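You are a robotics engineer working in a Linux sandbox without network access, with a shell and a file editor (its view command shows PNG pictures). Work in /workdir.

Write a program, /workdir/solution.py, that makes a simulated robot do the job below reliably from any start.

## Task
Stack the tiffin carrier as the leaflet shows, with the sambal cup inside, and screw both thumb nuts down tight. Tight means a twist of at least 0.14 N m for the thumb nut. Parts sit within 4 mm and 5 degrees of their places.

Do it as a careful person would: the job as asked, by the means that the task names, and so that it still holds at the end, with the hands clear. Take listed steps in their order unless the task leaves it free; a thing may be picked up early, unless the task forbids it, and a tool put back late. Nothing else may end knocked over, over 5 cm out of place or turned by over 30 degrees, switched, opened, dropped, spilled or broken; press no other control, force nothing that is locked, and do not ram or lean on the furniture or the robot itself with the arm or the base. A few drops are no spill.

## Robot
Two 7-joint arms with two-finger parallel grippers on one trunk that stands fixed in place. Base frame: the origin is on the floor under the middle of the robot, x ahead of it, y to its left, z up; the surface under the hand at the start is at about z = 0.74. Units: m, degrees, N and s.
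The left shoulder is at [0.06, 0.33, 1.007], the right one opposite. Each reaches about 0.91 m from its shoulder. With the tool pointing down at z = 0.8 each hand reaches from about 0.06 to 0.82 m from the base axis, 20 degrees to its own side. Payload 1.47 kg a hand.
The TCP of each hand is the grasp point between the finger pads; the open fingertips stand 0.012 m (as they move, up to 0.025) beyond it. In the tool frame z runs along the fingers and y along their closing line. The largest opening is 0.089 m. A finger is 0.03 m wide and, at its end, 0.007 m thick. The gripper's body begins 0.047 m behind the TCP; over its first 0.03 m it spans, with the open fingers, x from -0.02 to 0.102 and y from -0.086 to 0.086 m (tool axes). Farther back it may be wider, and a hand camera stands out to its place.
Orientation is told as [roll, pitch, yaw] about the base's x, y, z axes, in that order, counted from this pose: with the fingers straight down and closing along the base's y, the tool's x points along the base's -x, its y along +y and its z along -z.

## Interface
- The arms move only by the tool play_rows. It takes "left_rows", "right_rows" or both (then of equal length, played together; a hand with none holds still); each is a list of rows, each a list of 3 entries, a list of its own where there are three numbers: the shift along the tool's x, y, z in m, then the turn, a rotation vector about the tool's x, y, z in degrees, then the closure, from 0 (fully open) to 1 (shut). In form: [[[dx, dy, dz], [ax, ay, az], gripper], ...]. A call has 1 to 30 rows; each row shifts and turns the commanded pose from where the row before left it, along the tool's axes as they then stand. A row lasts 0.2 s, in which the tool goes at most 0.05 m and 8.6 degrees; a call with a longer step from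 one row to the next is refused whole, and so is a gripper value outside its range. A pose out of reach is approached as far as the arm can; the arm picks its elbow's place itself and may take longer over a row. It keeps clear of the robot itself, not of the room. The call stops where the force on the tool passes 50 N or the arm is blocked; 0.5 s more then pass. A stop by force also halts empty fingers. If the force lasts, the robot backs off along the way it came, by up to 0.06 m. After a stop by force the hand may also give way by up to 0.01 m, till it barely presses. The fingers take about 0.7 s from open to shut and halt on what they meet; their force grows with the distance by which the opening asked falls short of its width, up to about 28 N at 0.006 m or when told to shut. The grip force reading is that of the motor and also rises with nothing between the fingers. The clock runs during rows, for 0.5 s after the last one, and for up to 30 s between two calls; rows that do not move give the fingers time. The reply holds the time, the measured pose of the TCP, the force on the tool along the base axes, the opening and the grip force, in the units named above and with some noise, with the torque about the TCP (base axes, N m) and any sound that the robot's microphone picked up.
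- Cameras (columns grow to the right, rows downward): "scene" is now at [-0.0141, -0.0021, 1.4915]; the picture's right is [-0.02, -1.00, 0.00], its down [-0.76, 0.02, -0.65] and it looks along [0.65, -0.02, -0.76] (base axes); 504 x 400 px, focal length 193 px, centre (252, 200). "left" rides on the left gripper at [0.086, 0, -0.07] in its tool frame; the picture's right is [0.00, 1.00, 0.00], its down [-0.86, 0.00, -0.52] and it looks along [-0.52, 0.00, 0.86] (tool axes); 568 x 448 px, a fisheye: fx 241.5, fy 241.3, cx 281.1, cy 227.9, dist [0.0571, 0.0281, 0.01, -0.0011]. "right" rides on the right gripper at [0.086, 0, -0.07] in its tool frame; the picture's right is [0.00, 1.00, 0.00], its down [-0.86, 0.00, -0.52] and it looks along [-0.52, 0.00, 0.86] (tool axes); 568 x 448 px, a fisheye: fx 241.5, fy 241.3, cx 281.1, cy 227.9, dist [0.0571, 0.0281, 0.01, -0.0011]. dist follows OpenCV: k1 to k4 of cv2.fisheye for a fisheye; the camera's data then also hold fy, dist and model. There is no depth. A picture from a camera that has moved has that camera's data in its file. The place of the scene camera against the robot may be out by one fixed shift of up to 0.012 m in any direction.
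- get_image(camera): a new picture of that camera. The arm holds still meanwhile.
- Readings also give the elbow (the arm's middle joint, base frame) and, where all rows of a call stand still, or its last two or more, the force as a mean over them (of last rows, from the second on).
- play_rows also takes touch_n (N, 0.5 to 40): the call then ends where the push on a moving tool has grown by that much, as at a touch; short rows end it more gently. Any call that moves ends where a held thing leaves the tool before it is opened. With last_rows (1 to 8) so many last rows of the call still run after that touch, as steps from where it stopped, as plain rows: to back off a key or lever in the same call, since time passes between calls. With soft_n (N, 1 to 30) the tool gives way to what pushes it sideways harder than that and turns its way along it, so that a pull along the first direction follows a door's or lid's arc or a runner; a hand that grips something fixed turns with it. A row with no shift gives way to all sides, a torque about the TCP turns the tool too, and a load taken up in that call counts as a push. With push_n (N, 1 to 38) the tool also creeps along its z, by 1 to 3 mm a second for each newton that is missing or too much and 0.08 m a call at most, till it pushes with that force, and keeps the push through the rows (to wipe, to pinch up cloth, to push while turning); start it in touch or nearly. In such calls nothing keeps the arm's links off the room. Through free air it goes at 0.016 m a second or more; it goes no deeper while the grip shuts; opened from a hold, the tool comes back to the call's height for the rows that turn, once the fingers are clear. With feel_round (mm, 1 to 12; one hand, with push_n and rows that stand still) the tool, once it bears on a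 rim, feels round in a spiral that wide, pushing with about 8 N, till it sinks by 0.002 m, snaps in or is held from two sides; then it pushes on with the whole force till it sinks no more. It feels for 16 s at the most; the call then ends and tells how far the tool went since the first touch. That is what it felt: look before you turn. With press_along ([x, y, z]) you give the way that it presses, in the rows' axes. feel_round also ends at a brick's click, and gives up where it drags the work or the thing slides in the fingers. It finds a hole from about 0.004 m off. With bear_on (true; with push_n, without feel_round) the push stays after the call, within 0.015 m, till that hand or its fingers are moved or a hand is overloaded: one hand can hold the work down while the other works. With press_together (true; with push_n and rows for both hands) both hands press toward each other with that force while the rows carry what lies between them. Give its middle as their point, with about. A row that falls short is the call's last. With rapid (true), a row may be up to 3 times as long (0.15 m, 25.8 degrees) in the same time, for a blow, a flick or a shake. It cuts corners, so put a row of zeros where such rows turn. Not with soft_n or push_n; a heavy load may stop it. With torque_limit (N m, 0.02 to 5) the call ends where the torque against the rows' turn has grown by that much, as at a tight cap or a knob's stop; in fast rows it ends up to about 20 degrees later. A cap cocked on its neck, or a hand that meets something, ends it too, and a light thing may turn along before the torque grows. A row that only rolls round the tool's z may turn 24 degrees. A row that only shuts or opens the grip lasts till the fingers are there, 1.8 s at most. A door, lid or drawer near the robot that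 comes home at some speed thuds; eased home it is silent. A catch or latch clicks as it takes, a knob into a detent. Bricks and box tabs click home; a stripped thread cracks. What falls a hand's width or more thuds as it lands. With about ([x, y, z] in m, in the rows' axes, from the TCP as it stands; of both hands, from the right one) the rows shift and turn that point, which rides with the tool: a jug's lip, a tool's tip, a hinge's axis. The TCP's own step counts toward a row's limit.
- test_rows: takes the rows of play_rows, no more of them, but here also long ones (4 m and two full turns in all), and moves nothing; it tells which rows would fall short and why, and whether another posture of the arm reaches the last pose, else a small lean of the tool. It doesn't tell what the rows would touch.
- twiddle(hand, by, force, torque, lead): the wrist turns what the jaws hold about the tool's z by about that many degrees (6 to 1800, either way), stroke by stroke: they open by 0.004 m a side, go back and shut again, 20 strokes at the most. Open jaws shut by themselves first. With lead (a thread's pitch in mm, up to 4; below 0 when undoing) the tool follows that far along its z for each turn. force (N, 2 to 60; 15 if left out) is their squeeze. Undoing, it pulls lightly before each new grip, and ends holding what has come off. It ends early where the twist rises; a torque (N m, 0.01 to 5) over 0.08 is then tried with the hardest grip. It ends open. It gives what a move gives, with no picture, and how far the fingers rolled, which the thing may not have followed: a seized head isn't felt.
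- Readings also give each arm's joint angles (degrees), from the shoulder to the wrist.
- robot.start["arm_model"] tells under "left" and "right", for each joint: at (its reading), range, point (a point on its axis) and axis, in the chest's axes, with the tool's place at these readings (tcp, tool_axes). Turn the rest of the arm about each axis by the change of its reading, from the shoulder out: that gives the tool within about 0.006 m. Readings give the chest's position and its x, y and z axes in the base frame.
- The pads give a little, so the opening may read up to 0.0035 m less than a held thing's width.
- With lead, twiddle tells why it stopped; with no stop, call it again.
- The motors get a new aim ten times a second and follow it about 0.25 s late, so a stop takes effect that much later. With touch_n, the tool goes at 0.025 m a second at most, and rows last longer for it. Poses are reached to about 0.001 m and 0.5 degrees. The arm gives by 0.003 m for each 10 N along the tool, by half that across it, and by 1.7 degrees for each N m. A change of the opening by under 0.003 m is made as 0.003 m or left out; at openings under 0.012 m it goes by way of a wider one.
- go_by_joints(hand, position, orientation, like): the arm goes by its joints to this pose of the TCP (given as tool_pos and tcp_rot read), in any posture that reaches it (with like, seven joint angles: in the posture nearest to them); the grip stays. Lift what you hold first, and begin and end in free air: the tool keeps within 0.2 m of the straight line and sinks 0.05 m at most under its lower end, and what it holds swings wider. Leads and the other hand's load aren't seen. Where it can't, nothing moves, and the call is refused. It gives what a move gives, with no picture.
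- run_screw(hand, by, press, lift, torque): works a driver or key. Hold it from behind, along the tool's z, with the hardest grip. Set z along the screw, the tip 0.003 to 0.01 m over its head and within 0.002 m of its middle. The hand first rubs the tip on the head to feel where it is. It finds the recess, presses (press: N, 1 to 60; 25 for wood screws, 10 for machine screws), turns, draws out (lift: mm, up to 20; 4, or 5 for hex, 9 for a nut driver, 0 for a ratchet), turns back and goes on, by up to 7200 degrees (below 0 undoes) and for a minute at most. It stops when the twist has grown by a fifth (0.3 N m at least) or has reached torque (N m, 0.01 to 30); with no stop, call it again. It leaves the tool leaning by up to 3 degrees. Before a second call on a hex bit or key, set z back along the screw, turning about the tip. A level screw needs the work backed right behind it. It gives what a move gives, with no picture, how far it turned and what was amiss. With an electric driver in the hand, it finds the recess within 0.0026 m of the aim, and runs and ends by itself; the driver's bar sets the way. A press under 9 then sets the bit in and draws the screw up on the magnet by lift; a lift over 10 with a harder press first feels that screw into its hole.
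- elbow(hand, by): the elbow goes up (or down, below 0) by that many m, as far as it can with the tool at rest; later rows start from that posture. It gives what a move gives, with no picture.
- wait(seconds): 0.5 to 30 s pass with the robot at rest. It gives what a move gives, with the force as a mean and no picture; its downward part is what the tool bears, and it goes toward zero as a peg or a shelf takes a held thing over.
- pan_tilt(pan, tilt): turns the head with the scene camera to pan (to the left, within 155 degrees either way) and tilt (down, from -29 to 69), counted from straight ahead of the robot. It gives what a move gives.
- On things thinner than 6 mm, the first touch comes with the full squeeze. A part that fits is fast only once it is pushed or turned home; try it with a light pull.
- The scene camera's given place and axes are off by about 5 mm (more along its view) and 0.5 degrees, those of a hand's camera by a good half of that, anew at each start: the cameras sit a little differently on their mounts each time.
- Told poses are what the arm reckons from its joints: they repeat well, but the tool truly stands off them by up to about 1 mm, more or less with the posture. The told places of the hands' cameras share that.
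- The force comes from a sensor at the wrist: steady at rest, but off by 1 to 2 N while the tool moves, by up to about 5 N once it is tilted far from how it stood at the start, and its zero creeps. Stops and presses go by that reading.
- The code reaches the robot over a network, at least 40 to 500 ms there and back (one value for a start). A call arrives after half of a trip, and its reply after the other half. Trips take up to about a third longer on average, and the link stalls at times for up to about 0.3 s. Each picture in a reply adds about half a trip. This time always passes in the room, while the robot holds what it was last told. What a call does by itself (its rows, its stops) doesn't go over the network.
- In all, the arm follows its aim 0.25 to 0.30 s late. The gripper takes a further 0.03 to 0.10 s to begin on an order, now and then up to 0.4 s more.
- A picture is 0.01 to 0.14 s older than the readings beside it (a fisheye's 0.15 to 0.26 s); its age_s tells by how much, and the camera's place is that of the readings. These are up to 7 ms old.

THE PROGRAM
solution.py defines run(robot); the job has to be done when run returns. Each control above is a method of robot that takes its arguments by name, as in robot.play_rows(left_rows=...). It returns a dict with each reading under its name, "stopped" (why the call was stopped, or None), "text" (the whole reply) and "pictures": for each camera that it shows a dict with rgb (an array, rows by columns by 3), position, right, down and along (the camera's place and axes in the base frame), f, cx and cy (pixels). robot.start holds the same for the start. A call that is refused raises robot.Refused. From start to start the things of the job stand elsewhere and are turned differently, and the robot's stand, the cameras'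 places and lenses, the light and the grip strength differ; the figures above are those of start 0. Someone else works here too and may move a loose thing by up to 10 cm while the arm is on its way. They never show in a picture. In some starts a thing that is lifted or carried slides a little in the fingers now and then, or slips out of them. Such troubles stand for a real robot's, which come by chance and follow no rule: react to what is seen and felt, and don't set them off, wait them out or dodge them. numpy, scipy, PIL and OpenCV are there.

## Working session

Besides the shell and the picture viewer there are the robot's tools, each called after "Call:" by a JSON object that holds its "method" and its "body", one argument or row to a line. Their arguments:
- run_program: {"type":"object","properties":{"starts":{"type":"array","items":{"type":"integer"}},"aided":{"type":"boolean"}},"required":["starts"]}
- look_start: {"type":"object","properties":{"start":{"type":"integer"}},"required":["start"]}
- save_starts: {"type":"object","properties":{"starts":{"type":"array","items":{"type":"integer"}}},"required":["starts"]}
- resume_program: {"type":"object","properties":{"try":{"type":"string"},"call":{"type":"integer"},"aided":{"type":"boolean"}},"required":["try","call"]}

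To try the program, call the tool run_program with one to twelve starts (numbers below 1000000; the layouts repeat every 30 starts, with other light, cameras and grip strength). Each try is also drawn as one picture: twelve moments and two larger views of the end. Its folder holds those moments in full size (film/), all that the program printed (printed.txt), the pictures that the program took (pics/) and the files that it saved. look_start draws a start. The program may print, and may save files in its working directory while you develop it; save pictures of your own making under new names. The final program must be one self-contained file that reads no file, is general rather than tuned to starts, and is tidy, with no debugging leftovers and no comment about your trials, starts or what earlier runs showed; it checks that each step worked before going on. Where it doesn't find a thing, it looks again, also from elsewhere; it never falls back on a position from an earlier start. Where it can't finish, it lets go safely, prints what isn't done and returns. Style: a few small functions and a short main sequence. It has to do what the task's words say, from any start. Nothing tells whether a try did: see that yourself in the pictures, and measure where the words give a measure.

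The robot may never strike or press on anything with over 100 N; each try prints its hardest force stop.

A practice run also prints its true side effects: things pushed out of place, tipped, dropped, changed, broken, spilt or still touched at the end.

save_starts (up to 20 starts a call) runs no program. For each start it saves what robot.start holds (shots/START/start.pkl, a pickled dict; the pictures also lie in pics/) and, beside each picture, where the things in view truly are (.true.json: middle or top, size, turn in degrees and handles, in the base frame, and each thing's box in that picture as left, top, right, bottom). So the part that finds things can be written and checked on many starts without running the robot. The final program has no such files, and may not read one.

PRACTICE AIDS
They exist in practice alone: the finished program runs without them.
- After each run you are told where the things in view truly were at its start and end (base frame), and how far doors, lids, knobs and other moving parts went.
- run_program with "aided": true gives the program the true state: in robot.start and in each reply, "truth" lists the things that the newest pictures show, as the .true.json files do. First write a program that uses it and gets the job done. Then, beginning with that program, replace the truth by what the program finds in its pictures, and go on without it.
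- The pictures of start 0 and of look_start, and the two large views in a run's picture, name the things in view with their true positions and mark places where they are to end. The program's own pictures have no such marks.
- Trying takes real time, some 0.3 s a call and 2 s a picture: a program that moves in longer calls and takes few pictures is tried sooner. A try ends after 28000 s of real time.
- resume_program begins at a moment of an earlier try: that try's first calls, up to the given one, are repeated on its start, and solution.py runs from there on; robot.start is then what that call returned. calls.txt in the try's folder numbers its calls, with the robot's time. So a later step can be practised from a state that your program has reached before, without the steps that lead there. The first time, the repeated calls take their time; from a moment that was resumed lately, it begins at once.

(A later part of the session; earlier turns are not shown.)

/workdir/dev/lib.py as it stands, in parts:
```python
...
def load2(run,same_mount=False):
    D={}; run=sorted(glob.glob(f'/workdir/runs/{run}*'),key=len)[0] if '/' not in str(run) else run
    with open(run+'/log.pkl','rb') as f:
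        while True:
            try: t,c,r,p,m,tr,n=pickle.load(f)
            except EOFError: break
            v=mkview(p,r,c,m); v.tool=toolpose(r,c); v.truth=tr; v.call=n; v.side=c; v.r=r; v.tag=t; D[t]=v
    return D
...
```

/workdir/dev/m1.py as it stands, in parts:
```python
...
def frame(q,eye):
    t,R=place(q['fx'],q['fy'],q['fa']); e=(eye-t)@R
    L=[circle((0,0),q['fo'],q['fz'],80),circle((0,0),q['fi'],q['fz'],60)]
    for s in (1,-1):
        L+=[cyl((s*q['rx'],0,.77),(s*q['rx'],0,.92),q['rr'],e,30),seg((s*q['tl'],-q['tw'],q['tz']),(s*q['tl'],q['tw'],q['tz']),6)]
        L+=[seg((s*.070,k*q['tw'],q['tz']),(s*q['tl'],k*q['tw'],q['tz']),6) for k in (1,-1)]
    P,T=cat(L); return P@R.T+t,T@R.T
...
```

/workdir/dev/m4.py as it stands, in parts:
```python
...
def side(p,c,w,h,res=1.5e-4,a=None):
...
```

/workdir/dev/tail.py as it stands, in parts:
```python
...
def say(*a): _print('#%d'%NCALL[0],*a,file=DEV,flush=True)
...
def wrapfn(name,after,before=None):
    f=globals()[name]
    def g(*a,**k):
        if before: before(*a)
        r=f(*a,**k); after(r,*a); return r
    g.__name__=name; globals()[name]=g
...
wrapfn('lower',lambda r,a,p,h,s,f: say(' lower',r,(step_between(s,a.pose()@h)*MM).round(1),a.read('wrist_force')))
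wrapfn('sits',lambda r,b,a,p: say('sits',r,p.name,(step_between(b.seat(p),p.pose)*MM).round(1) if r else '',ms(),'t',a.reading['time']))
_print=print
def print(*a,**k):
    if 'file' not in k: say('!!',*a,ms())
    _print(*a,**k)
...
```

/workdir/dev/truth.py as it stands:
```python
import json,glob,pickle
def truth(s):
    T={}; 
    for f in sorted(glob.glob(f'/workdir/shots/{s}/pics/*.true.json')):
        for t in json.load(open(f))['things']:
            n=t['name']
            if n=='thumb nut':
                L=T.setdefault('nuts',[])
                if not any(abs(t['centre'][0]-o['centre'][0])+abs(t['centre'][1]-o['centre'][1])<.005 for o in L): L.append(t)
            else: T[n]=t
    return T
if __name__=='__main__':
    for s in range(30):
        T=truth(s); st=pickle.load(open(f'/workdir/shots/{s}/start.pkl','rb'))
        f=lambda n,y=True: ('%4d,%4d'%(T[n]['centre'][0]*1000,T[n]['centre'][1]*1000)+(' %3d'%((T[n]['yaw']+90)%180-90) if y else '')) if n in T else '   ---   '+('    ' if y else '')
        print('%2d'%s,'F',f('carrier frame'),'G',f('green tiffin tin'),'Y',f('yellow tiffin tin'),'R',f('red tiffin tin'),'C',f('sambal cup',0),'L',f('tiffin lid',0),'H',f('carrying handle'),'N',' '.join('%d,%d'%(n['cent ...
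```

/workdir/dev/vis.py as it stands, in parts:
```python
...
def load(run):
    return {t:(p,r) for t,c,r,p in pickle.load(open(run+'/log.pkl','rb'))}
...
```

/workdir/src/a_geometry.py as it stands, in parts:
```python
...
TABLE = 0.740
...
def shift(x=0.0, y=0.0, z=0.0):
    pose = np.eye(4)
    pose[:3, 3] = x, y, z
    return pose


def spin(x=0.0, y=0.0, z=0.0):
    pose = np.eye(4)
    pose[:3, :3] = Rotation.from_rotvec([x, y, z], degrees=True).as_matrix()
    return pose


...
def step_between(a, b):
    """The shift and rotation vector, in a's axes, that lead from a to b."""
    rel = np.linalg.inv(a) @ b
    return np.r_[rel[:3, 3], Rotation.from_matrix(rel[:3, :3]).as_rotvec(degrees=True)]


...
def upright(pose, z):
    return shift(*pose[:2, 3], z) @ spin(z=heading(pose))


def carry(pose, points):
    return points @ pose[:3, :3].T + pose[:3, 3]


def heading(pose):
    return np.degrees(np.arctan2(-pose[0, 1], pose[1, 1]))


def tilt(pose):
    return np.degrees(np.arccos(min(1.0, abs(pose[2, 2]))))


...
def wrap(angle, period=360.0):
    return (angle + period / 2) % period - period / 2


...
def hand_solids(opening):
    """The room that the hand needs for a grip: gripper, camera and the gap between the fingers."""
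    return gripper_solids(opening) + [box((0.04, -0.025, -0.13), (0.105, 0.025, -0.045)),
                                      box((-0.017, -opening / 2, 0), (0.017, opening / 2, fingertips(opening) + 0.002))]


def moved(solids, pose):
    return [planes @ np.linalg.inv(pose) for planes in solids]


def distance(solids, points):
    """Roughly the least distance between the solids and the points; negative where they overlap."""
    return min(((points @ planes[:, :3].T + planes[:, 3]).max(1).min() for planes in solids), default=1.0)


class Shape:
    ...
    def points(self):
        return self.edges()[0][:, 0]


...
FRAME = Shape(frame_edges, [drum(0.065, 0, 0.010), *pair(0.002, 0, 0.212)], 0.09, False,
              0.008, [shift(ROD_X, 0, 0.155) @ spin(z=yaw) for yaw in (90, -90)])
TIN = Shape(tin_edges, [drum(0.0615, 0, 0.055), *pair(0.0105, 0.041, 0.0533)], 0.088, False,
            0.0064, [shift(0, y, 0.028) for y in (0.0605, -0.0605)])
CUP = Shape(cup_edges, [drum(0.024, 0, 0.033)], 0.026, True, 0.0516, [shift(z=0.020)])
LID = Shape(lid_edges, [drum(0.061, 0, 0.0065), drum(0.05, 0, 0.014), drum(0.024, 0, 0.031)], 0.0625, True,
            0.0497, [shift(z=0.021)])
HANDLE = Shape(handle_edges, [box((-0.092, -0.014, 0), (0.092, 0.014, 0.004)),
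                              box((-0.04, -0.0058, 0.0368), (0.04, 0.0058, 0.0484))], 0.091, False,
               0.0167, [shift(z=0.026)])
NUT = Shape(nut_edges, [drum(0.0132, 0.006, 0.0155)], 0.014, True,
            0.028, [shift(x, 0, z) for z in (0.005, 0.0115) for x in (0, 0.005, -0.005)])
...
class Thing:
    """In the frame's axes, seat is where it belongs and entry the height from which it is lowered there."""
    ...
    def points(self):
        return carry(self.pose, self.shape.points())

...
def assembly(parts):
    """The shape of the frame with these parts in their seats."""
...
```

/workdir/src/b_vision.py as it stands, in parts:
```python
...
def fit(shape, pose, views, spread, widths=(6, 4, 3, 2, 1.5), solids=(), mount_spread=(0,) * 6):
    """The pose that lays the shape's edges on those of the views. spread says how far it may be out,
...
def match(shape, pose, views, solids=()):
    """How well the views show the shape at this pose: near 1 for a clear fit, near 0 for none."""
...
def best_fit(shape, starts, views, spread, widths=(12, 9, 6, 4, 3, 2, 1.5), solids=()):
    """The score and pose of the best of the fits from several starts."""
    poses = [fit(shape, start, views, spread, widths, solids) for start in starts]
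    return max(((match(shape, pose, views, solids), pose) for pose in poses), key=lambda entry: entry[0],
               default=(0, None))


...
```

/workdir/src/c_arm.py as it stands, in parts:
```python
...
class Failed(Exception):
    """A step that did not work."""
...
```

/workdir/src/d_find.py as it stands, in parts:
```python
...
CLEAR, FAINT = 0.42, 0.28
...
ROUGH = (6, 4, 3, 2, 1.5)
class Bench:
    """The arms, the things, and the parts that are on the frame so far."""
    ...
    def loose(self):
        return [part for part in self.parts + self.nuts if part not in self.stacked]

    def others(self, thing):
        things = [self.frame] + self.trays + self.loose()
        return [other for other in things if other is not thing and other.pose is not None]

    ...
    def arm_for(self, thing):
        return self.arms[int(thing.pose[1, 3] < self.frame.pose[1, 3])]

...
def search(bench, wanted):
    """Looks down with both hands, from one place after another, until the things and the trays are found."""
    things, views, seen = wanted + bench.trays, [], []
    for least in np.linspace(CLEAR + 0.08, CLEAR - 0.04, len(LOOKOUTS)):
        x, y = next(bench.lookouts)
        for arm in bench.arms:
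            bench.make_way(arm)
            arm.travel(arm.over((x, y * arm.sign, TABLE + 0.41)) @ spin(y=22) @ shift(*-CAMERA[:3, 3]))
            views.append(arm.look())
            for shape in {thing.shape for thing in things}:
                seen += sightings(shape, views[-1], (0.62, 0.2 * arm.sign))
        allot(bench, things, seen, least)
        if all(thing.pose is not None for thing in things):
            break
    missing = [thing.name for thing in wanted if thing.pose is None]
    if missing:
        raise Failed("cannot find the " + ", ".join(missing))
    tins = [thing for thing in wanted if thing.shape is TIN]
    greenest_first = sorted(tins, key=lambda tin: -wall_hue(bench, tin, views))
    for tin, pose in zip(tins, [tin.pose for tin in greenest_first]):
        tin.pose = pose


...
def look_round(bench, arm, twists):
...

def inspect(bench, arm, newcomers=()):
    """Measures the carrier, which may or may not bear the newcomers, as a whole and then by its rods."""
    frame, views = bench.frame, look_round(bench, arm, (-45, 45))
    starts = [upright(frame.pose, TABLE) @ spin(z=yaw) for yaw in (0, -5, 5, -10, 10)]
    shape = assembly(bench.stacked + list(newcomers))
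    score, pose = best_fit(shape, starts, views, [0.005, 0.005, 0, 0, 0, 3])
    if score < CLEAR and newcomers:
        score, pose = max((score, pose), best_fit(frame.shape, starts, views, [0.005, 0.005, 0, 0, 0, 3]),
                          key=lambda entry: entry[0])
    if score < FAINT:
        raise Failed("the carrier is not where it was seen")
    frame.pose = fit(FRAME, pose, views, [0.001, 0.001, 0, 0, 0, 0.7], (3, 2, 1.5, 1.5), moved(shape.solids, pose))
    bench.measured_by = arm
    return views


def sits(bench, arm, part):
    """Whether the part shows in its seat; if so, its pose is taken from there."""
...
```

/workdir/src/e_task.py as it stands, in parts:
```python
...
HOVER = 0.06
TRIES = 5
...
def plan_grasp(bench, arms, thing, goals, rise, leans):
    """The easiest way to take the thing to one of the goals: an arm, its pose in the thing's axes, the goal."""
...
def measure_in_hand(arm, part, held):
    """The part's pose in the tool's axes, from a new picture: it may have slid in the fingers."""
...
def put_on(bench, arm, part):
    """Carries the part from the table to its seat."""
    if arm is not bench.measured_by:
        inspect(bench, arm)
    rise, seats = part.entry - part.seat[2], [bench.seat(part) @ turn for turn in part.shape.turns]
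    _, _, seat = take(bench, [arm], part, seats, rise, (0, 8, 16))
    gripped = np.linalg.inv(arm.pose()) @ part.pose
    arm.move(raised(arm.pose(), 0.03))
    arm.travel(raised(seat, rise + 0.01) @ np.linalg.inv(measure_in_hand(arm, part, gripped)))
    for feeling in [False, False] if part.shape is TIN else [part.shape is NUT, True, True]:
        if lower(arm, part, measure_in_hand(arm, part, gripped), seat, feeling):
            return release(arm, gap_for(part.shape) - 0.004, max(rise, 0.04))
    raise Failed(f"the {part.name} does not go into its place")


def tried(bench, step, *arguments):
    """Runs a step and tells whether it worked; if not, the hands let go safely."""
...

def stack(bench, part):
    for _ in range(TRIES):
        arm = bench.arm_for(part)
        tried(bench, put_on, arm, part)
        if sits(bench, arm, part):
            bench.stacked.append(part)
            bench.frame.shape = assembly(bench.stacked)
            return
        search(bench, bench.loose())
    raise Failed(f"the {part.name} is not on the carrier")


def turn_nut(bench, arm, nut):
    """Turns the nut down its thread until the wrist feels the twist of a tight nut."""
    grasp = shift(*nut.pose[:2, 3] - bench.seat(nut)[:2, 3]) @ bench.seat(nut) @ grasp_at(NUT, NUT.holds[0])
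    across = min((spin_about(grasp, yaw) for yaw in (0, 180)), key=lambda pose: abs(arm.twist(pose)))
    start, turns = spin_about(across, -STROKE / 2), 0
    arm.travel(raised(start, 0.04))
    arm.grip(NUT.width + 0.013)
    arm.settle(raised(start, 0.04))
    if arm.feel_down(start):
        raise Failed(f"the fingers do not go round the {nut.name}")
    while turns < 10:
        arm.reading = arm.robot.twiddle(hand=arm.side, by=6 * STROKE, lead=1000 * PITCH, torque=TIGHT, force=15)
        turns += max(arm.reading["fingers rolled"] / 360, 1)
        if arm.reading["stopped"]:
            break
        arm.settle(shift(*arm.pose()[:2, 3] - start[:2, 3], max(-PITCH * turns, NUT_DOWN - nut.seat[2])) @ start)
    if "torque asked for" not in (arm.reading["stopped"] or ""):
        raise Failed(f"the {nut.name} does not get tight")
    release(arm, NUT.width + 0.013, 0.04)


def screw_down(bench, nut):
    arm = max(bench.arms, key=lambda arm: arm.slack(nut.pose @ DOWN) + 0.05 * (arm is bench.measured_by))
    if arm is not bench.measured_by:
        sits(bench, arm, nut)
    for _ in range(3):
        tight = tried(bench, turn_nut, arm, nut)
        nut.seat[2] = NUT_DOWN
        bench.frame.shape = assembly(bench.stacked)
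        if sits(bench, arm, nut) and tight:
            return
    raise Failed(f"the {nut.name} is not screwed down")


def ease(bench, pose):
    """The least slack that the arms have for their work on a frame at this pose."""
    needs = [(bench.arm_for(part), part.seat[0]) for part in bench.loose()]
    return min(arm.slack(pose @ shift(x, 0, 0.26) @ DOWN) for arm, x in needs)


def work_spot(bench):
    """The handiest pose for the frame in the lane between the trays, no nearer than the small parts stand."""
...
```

```bash
cd /workdir && python3 - <<'EOF'
s=open('src/e_task.py').read()
a=s.index('def stack('); b=s.index('def turn_nut')
s=s[:a]+'''def stack(bench, part):
    for _ in range(TRIES):
        arm = bench.arm_for(part)
        tried(bench, put_on, arm, part)
        if tried(bench, check_seated, arm, part):
            return
        search(bench, [bench.frame] * (bench.measured_by is None) + bench.loose())
    raise Failed(f"the {part.name} is not on the carrier")


'''+s[b:]
s=s.replace("""        sits(bench, arm, nut)
    for""","""        check_seated(bench, arm, nut)
    for""")
s=s.replace("""        bench.frame.shape = assembly(bench.stacked)
        if sits(bench, arm, nut) and tight:""","""        if tried(bench, check_seated, arm, nut) and tight:""")
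open('src/e_task.py','w').write(s)
s=open('src/d_find.py').read()
s=s[:s.index('def inspect')]+'''def inspect(bench, arm, parts):
    """Measures the carrier, as a whole and then by its rods; the last of the parts may be missing."""
    frame, views, bench.measured_by = bench.frame, look_round(bench, arm, (-45, 45)), None
    starts = [upright(frame.pose, TABLE) @ spin(z=yaw) for yaw in (0, -5, 5, -10, 10)]
    score, pose = max((best_fit(assembly(some), starts, views, [0.005, 0.005, 0, 0, 0, 3]) for some in (parts, parts[:-1])),
                      key=lambda entry: entry[0])
    if score < FAINT:
        raise Failed("the carrier is not where it was seen")
    solids = moved(assembly(parts).solids, pose)
    frame.pose, bench.measured_by = fit(FRAME, pose, views, [0.001, 0.001, 0, 0, 0, 0.7], (3, 2, 1.5, 1.5), solids), arm
    return views


def check_seated(bench, arm, part):
    """Counts the part as stacked if it shows in its seat."""
    parts = bench.stacked + [part] * (part not in bench.stacked)
    views, seat = inspect(bench, arm, parts), bench.seat(part)
    score, pose = best_fit(part.shape, [seat], views, [0.003, 0.003, 0.004, 2, 2, 0 if part.shape.is_round else 2], ROUGH)
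    if score < CLEAR or np.linalg.norm(step_between(seat, pose)[:3]) > 0.004 or tilt(pose) > 4:
        raise Failed(f"the {part.name} does not sit in its place")
    part.pose, bench.stacked, bench.frame.shape = pose, parts, assembly(parts)
'''
s=s.replace('''    things, views, seen = wanted + bench.trays, [], []
''','''    things, views, seen, before = wanted + bench.trays, [], [], bench.frame.pose
''')
s=s.replace('''    tins = [thing for thing in wanted''','''    if before is not None and abs(wrap(heading(bench.frame.pose) - heading(before))) > 90:
        bench.frame.pose = bench.frame.pose @ spin(z=180)
    tins = [thing for thing in wanted''')
open('src/d_find.py','w').write(s)
s=open('src/e_task.py').read()
s=s.replace("        inspect(bench, arm)\n","        inspect(bench, arm, bench.stacked)\n")
open('src/e_task.py','w').write(s)
s=open('dev/tail.py').read()
s=s.replace("""wrapfn('sits',lambda r,b,a,p: say('sits',r,p.name,(step_between(b.seat(p),p.pose)*MM).round(1) if r else '',""","""wrapfn('check_seated',lambda r,b,a,p: say('seated',p.name,(step_between(b.seat(p),p.pose)*MM).round(1),""")
open('dev/tail.py','w').write(s)
EOF
cd dev; cat > full.py <<'EOF'
from lib import *
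for f in ('c_arm','d_find','e_task'): exec(open(f'/workdir/src/{f}.py').read())
from truth import truth
def tp(t): return shift(*t['centre'][:2],t['foot_top_z'][0])@spin(z=t['yaw'])
MM=np.array([1e3,1e3,1e3,1,1,1])
EOF
cat > t15.py <<'EOF'
from full import *
SH={'green':TIN,'yellow':TIN,'red':TIN,'sambal':CUP,'tiffin lid':LID,'carrying':HANDLE,'thumb':NUT}
class A:
    def __init__(s,v): s.v=v
    def look(s): return s.v
    def pose(s): return s.v.tool
    def read(s,n): return s.v.r[s.v.side+'_'+n]
for run in sys.argv[1:]:
  D=load2(run); K=list(D); print(run)
  for i,k in enumerate(K):
    if not k.endswith('hand'): continue
    v=D[k]; j=i
    while K[j].endswith('hand'): j-=1
    first=D[K[j+1]]
    def held(v):
        L=[(t,s) for t in v.truth for n,s in SH.items() if t['name'].startswith(n)]
        return min(L,key=lambda e:np.linalg.norm(np.array(e[0]['centre'])-v.tool[:3,3])-(.06 if e[1] is TIN and abs(v.r[v.side+'_opening']-.0064)<.002 else 0)+9*abs(v.r[v.side+'_opening']-e[1].width))
    t0,sh=held(first); T=tp(t0)
    if sh.is_round: T=shift(*T[:3,3])@spin(z=heading(first.tool))
    g=np.linalg.inv(first.tool)@T; t,_=held(v); t1=time.time()
    try:
        h=measure_in_hand(A(v),Thing('x',sh),g); p=v.tool@h
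        print(' ',k,t['name'][:6],(step_between(g,h)*MM).round(1),'err',((p-tp(t))[:3,3]*1e3).round(1),0 if sh.is_round else round(wrap(heading(p)-t['yaw'],180),1),'tilt',round(tilt(p),1),t['tilt'],'m %.2f %.1fs'%(match(sh,p,[v]),time.time()-t1))
    except Failed as e: print(' ',k,e,t['tilt'])
EOF
python3 t15.py 013_start2 013_start6 012_start1
```

```text
013_start2
  14hand green  [-0.6 -0.6 -0.3 -0.5  0.2 -0.3] err [-0.5 -0.7 -0.3] -0.3 tilt 0.5 0 m 0.74 0.5s
  15hand green  [-0.8 -0.9 -1.7 -0.7  0.4 -0.1] err [-0.1 -1.  -0.6] 0.3 tilt 0.4 0 m 0.71 0.6s
  22hand yellow [-0.7 -0.2 -0.1  0.2  0.3 -0. ] err [-0.6 -0.2 -0.1] -0.0 tilt 0.3 0 m 0.72 0.6s
  23hand yellow [-1.6 -0.1 -6.4  0.4  0.   4.5] err [-0.2  0.5  0.2] 0.6 tilt 0.4 0 m 0.85 0.6s
  24hand yellow [ 4.8 -0.1 -3.2 -0.7 -8.5  6. ] err [ 8.6  2.2 31.6] -1.2 tilt 17.2 18 m 0.74 0.5s
  29hand yellow [-0.7 -0.3 -0.4  0.6  0.1  0.3] err [-0.6 -0.4 -0.4] 0.3 tilt 0.6 0 m 0.75 0.5s
  30hand yellow [-0.9 -0.1 -0.4  0.8  0.3  0.1] err [0.5 0.  0.3] -0.2 tilt 0.2 0 m 0.79 0.5s
  31hand yellow [-4.4 -0.5  1.  -0.1  6.8  0.1] err [-5.  -5.4 25.8] 1.8 tilt 14.8 15 m 0.78 0.6s
013_start6
  14hand green  [-0.1  1.   0.2  0.5  0.3  0.6] err [-0.1  1.   0.2] 0.6 tilt 0.6 1 m 0.67 0.7s
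  15hand green  [-0.   0.9 -0.1  0.4  0.2  0.6] err [ 0.1 -0.2 -0.8] 0.4 tilt 0.1 0 m 0.74 0.7s
  22hand yellow [-0.4  0.3  0.8  0.6  0.4  0.2] err [-0.4  0.3  0.8] 0.2 tilt 0.7 0 m 0.72 0.6s
  23hand yellow [-0.5  0.3  0.6  0.7  0.5  0.1] err [-0.7 -0.3  0.2] -0.4 tilt 0.3 1 m 0.89 0.7s
  34hand red ti [-0.2 -0.   0.8  0.4  0.   0.6] err [-0.2 -0.   0.8] 0.6 tilt 0.4 0 m 0.59 0.6s
  35hand red ti [-0.3  0.1  0.8  0.4  0.1  0.5] err [-0.2  0.1  0.6] 0.3 tilt 0.0 0 m 0.79 0.6s
  40hand sambal [ 0.8  0.5  0.   0.2 -0.1 -0. ] err [-0.9 -0.   0. ] 0 tilt 0.2 0 m 0.83 0.2s
  41hand sambal [ 0.9  0.5 -0.1  0.3 -0.2  0. ] err [-1.  -0.8  1.3] 0 tilt 3.3 3 m 0.78 0.2s
  48hand tiffin [ 0.8 -0.7 -1.5  0.1 -0.3 -0. ] err [-0.7  0.7 -1.5] 0 tilt 0.3 0 m 0.52 0.2s
  49hand tiffin [ 0.5 -0.6 -1.3  0.3 -0.1  0. ] err [-0.   1.  -0.8] 0 tilt 0.2 0 m 0.41 0.2s
  54hand carryi [-1.1  0.1 -1.   0.5 -0.1 -0.2] err [ 0.1  1.1 -1. ] -0.2 tilt 0.5 0 m 0.61 0.2s
  55hand carryi [-0.9  0.3  0.1 -1.6  1.1 -0.3] err [-1.6  0.7 -0.6] -0.6 tilt 1.2 2 m 0.46 0.2s
  62hand thumb  [ 0.5 -0.1 -0.5  0.1  0.3  0. ] err [-0.1 -0.5 -0.5] 0 tilt 0.3 1 m 0.81 0.2s
  63hand thumb  [-0.  -0.1  0.2  0.1  0.4  0. ] err [-0.3 -0.  -0. ] 0 tilt 0.7 1 m 0.74 0.2s
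012_start1
  14hand green  [-0.9  0.2  0.6  0.5  0.3  0.1] err [-0.9  0.1  0.6] 0.1 tilt 0.6 1 m 0.73 0.5s
  15hand green  [-0.9  0.3  0.5  0.6  0.3  0.1] err [-1.1 -0.5  0.3] 0.5 tilt 0.4 0 m 0.75 0.5s
  22hand yellow [ 0.4 -0.2 -0.5  0.3  0.3  0.3] err [ 0.4 -0.2 -0.5] 0.3 tilt 0.4 0 m 0.65 0.6s
  23hand yellow [ 0.2 -0.1 -0.6  0.6  0.5  0.2] err [0.1 0.4 0. ] -0.0 tilt 0.5 1 m 0.77 0.6s
  28hand red ti [ 0.5 -0.7 -0.6  0.2  0.6  0.1] err [ 0.5 -0.7 -0.6] 0.1 tilt 0.6 0 m 0.59 0.5s
  29hand red ti [ 0.3 -0.5 -0.6  0.4  0.8  0. ] err [-0.1  0.2  0.3] 0.1 tilt 0.5 1 m 0.70 0.6s
  34hand sambal [-0.3 -0.5 -1.6 -0.3 -0.1  0. ] err [ 0.5  0.3 -1.6] 0 tilt 0.3 0 m 0.74 0.2s
  35hand sambal [-0.1 -0.5 -1.7 -0.3 -0.3  0. ] err [-0.1 -0.2 -1.7] 0 tilt 0.2 0 m 0.72 0.2s
  42hand tiffin [ 1.2  0.2 -0.7  0.2 -0.1  0. ] err [-1.2 -0.2 -0.7] 0 tilt 0.2 0 m 0.54 0.3s
  43hand tiffin [ 1.2  0.1 -0.7  0.1 -0.3  0. ] err [-0.9  0.3 -0.3] 0 tilt 0.1 0 m 0.47 0.2s
  48hand carryi [-0.3 -0.5 -3.2  0.1 -2.   0.5] err [-0.5  0.3 -3.2] 0.5 tilt 2.0 0 m 0.76 0.3s
  49hand carryi [-0.3 -0.4 -1.8 -0.1 -0.8  0.5] err [ 0.4 -0.4  1.3] -0.2 tilt 2.4 2 m 0.61 0.2s
  56hand thumb  [-0.7  0.2 -1.1 -0.1  0.2  0. ] err [ 0.5 -0.5 -1.1] 0 tilt 0.2 1 m 0.80 0.2s
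  57hand thumb  [-1.3  0.2 -0.5 -0.1  0.6  0. ] err [ 0.5 -0.1 -0.7] 0 tilt 1.3 2 m 0.65 0.2s
```

```bash
cd /workdir/dev; cat > t16.py <<'EOF'
from full import *
N={'green tin':'green tiffin tin','yellow tin':'yellow tiffin tin','red tin':'red tiffin tin','sambal cup':'sambal cup','lid':'tiffin lid','handle':'carrying handle'}
for s in range(30):
    T=truth(s); st=pickle.load(open(f'../shots/{s}/start.pkl','rb'))
    class R: start=st
    b=Bench(R); b.frame.pose=tp(T['carrier frame'])
    for p in b.parts: p.pose=tp(T[N[p.name]])
    c=T['sambal cup']; tray=tp(c)@spin(z=90)@shift(0,0,0); 
    tray=shift(*c['centre'][:2],.74)@spin(z=c['yaw']+180)@shift(.085)@spin(z=90); b.trays[0].pose=tray
    for p,t in zip(b.nuts,T['nuts']): p.pose=shift(*t['centre'][:2],t['foot_top_z'][0])@spin(z=heading(tray))
    o=f'{s:2d}'; t0=time.time()
    if ease(b,b.frame.pose)<.015:
        arm,g,goal=plan_grasp(b,b.arms,b.frame,[work_spot(b)],HOVER,range(0,41,8)); o+=f' F{arm.side[0]}{tilt(g):.0f}'; b.frame.pose=goal
    o+=' e%.0f'%(ease(b,b.frame.pose)*1e3)
    for p in b.parts+b.nuts:
        arm=b.arm_for(p)
        try:
            _,g,goal=plan_grasp(b,[arm],p,[b.seat(p)@t for t in p.shape.turns],p.entry-p.seat[2],(0,8,16))
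            if p.shape is NUT:
                ob=np.concatenate([x.points() for x in b.others(p)]); q=step_between(tray,p.pose)
                o+=' | nut(%.0f,%.0f) y%.0f off%.0f z%.0f l%.0f room%.0f'%(150-abs(q[0])*1e3,135-abs(q[1])*1e3,wrap(heading(g),180),np.hypot(*g[:2,3])*1e3,(g[2,3]-.0247)*1e3,tilt(g),1e3*distance(hand_solids(.044),carry(np.linalg.inv(p.pose@g),ob)))
            elif tilt(g)>1: o+=f' {p.name[:3]}{tilt(g):.0f}'
        except Failed as e: o+=' '+str(e)
        b.stacked.append(p); b.frame.shape=assembly(b.stacked)
    print(o,'%.1fs'%(time.time()-t0))
EOF
python3 t16.py
```

```text
 0 Fl0 e32 | nut(65,39) y-90 off0 z12 l0 room18 | nut(65,40) y-90 off0 z12 l0 room19 3.1s
 1 Fl0 e31 | nut(65,40) y-90 off0 z12 l0 room18 | nut(65,40) y-90 off0 z12 l0 room19 2.6s
 2 Fl0 e31 | nut(65,39) y-90 off0 z12 l0 room19 | nut(32,36) y-30 off0 z12 l0 room2 3.2s
 3 Fl0 e31 | nut(65,40) y-90 off0 z12 l0 room18 | nut(65,40) y-30 off0 z12 l0 room2 4.0s
 4 Fr0 e31 | nut(65,40) y-90 off0 z12 l0 room19 | nut(65,39) y-90 off0 z12 l0 room11 3.2s
 5 Fl0 e32 | nut(65,40) y-90 off0 z12 l0 room18 | nut(17,47) y0 off0 z12 l0 room2 3.2s
 6 Fr0 e9 | nut(-17,10) y0 off5 z12 l0 room5 | nut(65,40) y-30 off5 z12 l0 room2 6.6s
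 7 Fl0 e31 | nut(-20,20) y0 off5 z12 l0 room8 | nut(65,40) y-90 off0 z12 l0 room19 3.9s
 8 Fl0 e22 lid8 | nut(-18,69) y0 off2 z11 l8 room6 | nut(65,40) y-90 off0 z12 l0 room19 4.2s
 9 Fr0 e32 | nut(65,39) y-90 off0 z12 l0 room18 | nut(52,27) y-90 off5 z12 l0 room8 4.1s
10 Fr0 e31 | nut(65,41) y-90 off0 z12 l0 room19 | nut(65,40) y60 off5 z12 l0 room7 4.9s
11 Fl16 e30 | nut(-18,94) y0 off5 z12 l0 room6 | nut(65,41) y60 off5 z12 l0 room8 5.6s
12 Fr0 e31 | nut(-19,-3) y30 off5 z12 l0 room12 | nut(17,21) y0 off0 z12 l0 room2 3.4s
13 Fl0 e31 | nut(65,40) y-90 off0 z12 l0 room19 | nut(64,40) y60 off0 z12 l0 room2 3.8s
14 Fr0 e29 | nut(65,40) y-90 off0 z12 l0 room18 | nut(65,40) y-30 off0 z12 l0 room2 4.4s
15 Fl0 e33 | nut(-33,84) y0 off0 z12 l0 room16 | nut(65,40) y60 off0 z12 l0 room4 4.0s
16 Fr0 e30 | nut(65,39) y-90 off0 z12 l0 room19 | nut(34,47) y0 off5 z12 l0 room7 2.9s
17 Fl0 e33 | nut(66,40) y-90 off0 z12 l0 room19 | nut(19,17) y60 off0 z12 l0 room1 4.6s
18 Fr0 e35 | nut(65,40) y-90 off0 z12 l0 room19 | nut(65,40) y-90 off0 z12 l0 room19 2.9s
19 e23 | nut(65,39) y-90 off0 z12 l0 room18 | nut(65,40) y-90 off0 z12 l0 room19 1.8s
20 Fr0 e31 | nut(65,40) y-90 off0 z12 l0 room18 | nut(65,39) y-90 off0 z12 l0 room18 2.8s
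21 Fl16 e14 | nut(64,40) y-90 off0 z12 l0 room18 | nut(17,23) y0 off5 z12 l0 room2 2.5s
22 Fr0 e32 | nut(65,40) y-90 off0 z12 l0 room18 | nut(65,41) y-90 off0 z12 l0 room5 4.0s
23 Fr0 e30 | nut(65,40) y-90 off0 z12 l0 room19 | nut(66,39) y-30 off0 z12 l0 room2 3.9s
24 Fl0 e33 | nut(-19,84) y0 off5 z12 l0 room7 | nut(23,38) y60 off0 z12 l0 room2 3.9s
25 Fr0 e34 | nut(65,41) y-90 off0 z12 l0 room19 | nut(29,25) y0 off0 z12 l0 room2 2.1s
26 Fl0 e32 | nut(65,41) y-90 off0 z12 l0 room19 | nut(28,37) y60 off0 z12 l0 room2 2.9s
27 Fl0 e31 | nut(-25,114) y0 off5 z12 l0 room13 | nut(29,43) y60 off0 z12 l0 room2 4.4s
28 Fl0 e36 | nut(-18,71) y0 off5 z12 l0 room6 | nut(18,53) y0 off5 z12 l0 room3 3.1s
29 Fr0 e31 | nut(65,40) y-90 off0 z12 l0 room19 | nut(44,38) y-30 off0 z12 l0 room2 3.7s
```

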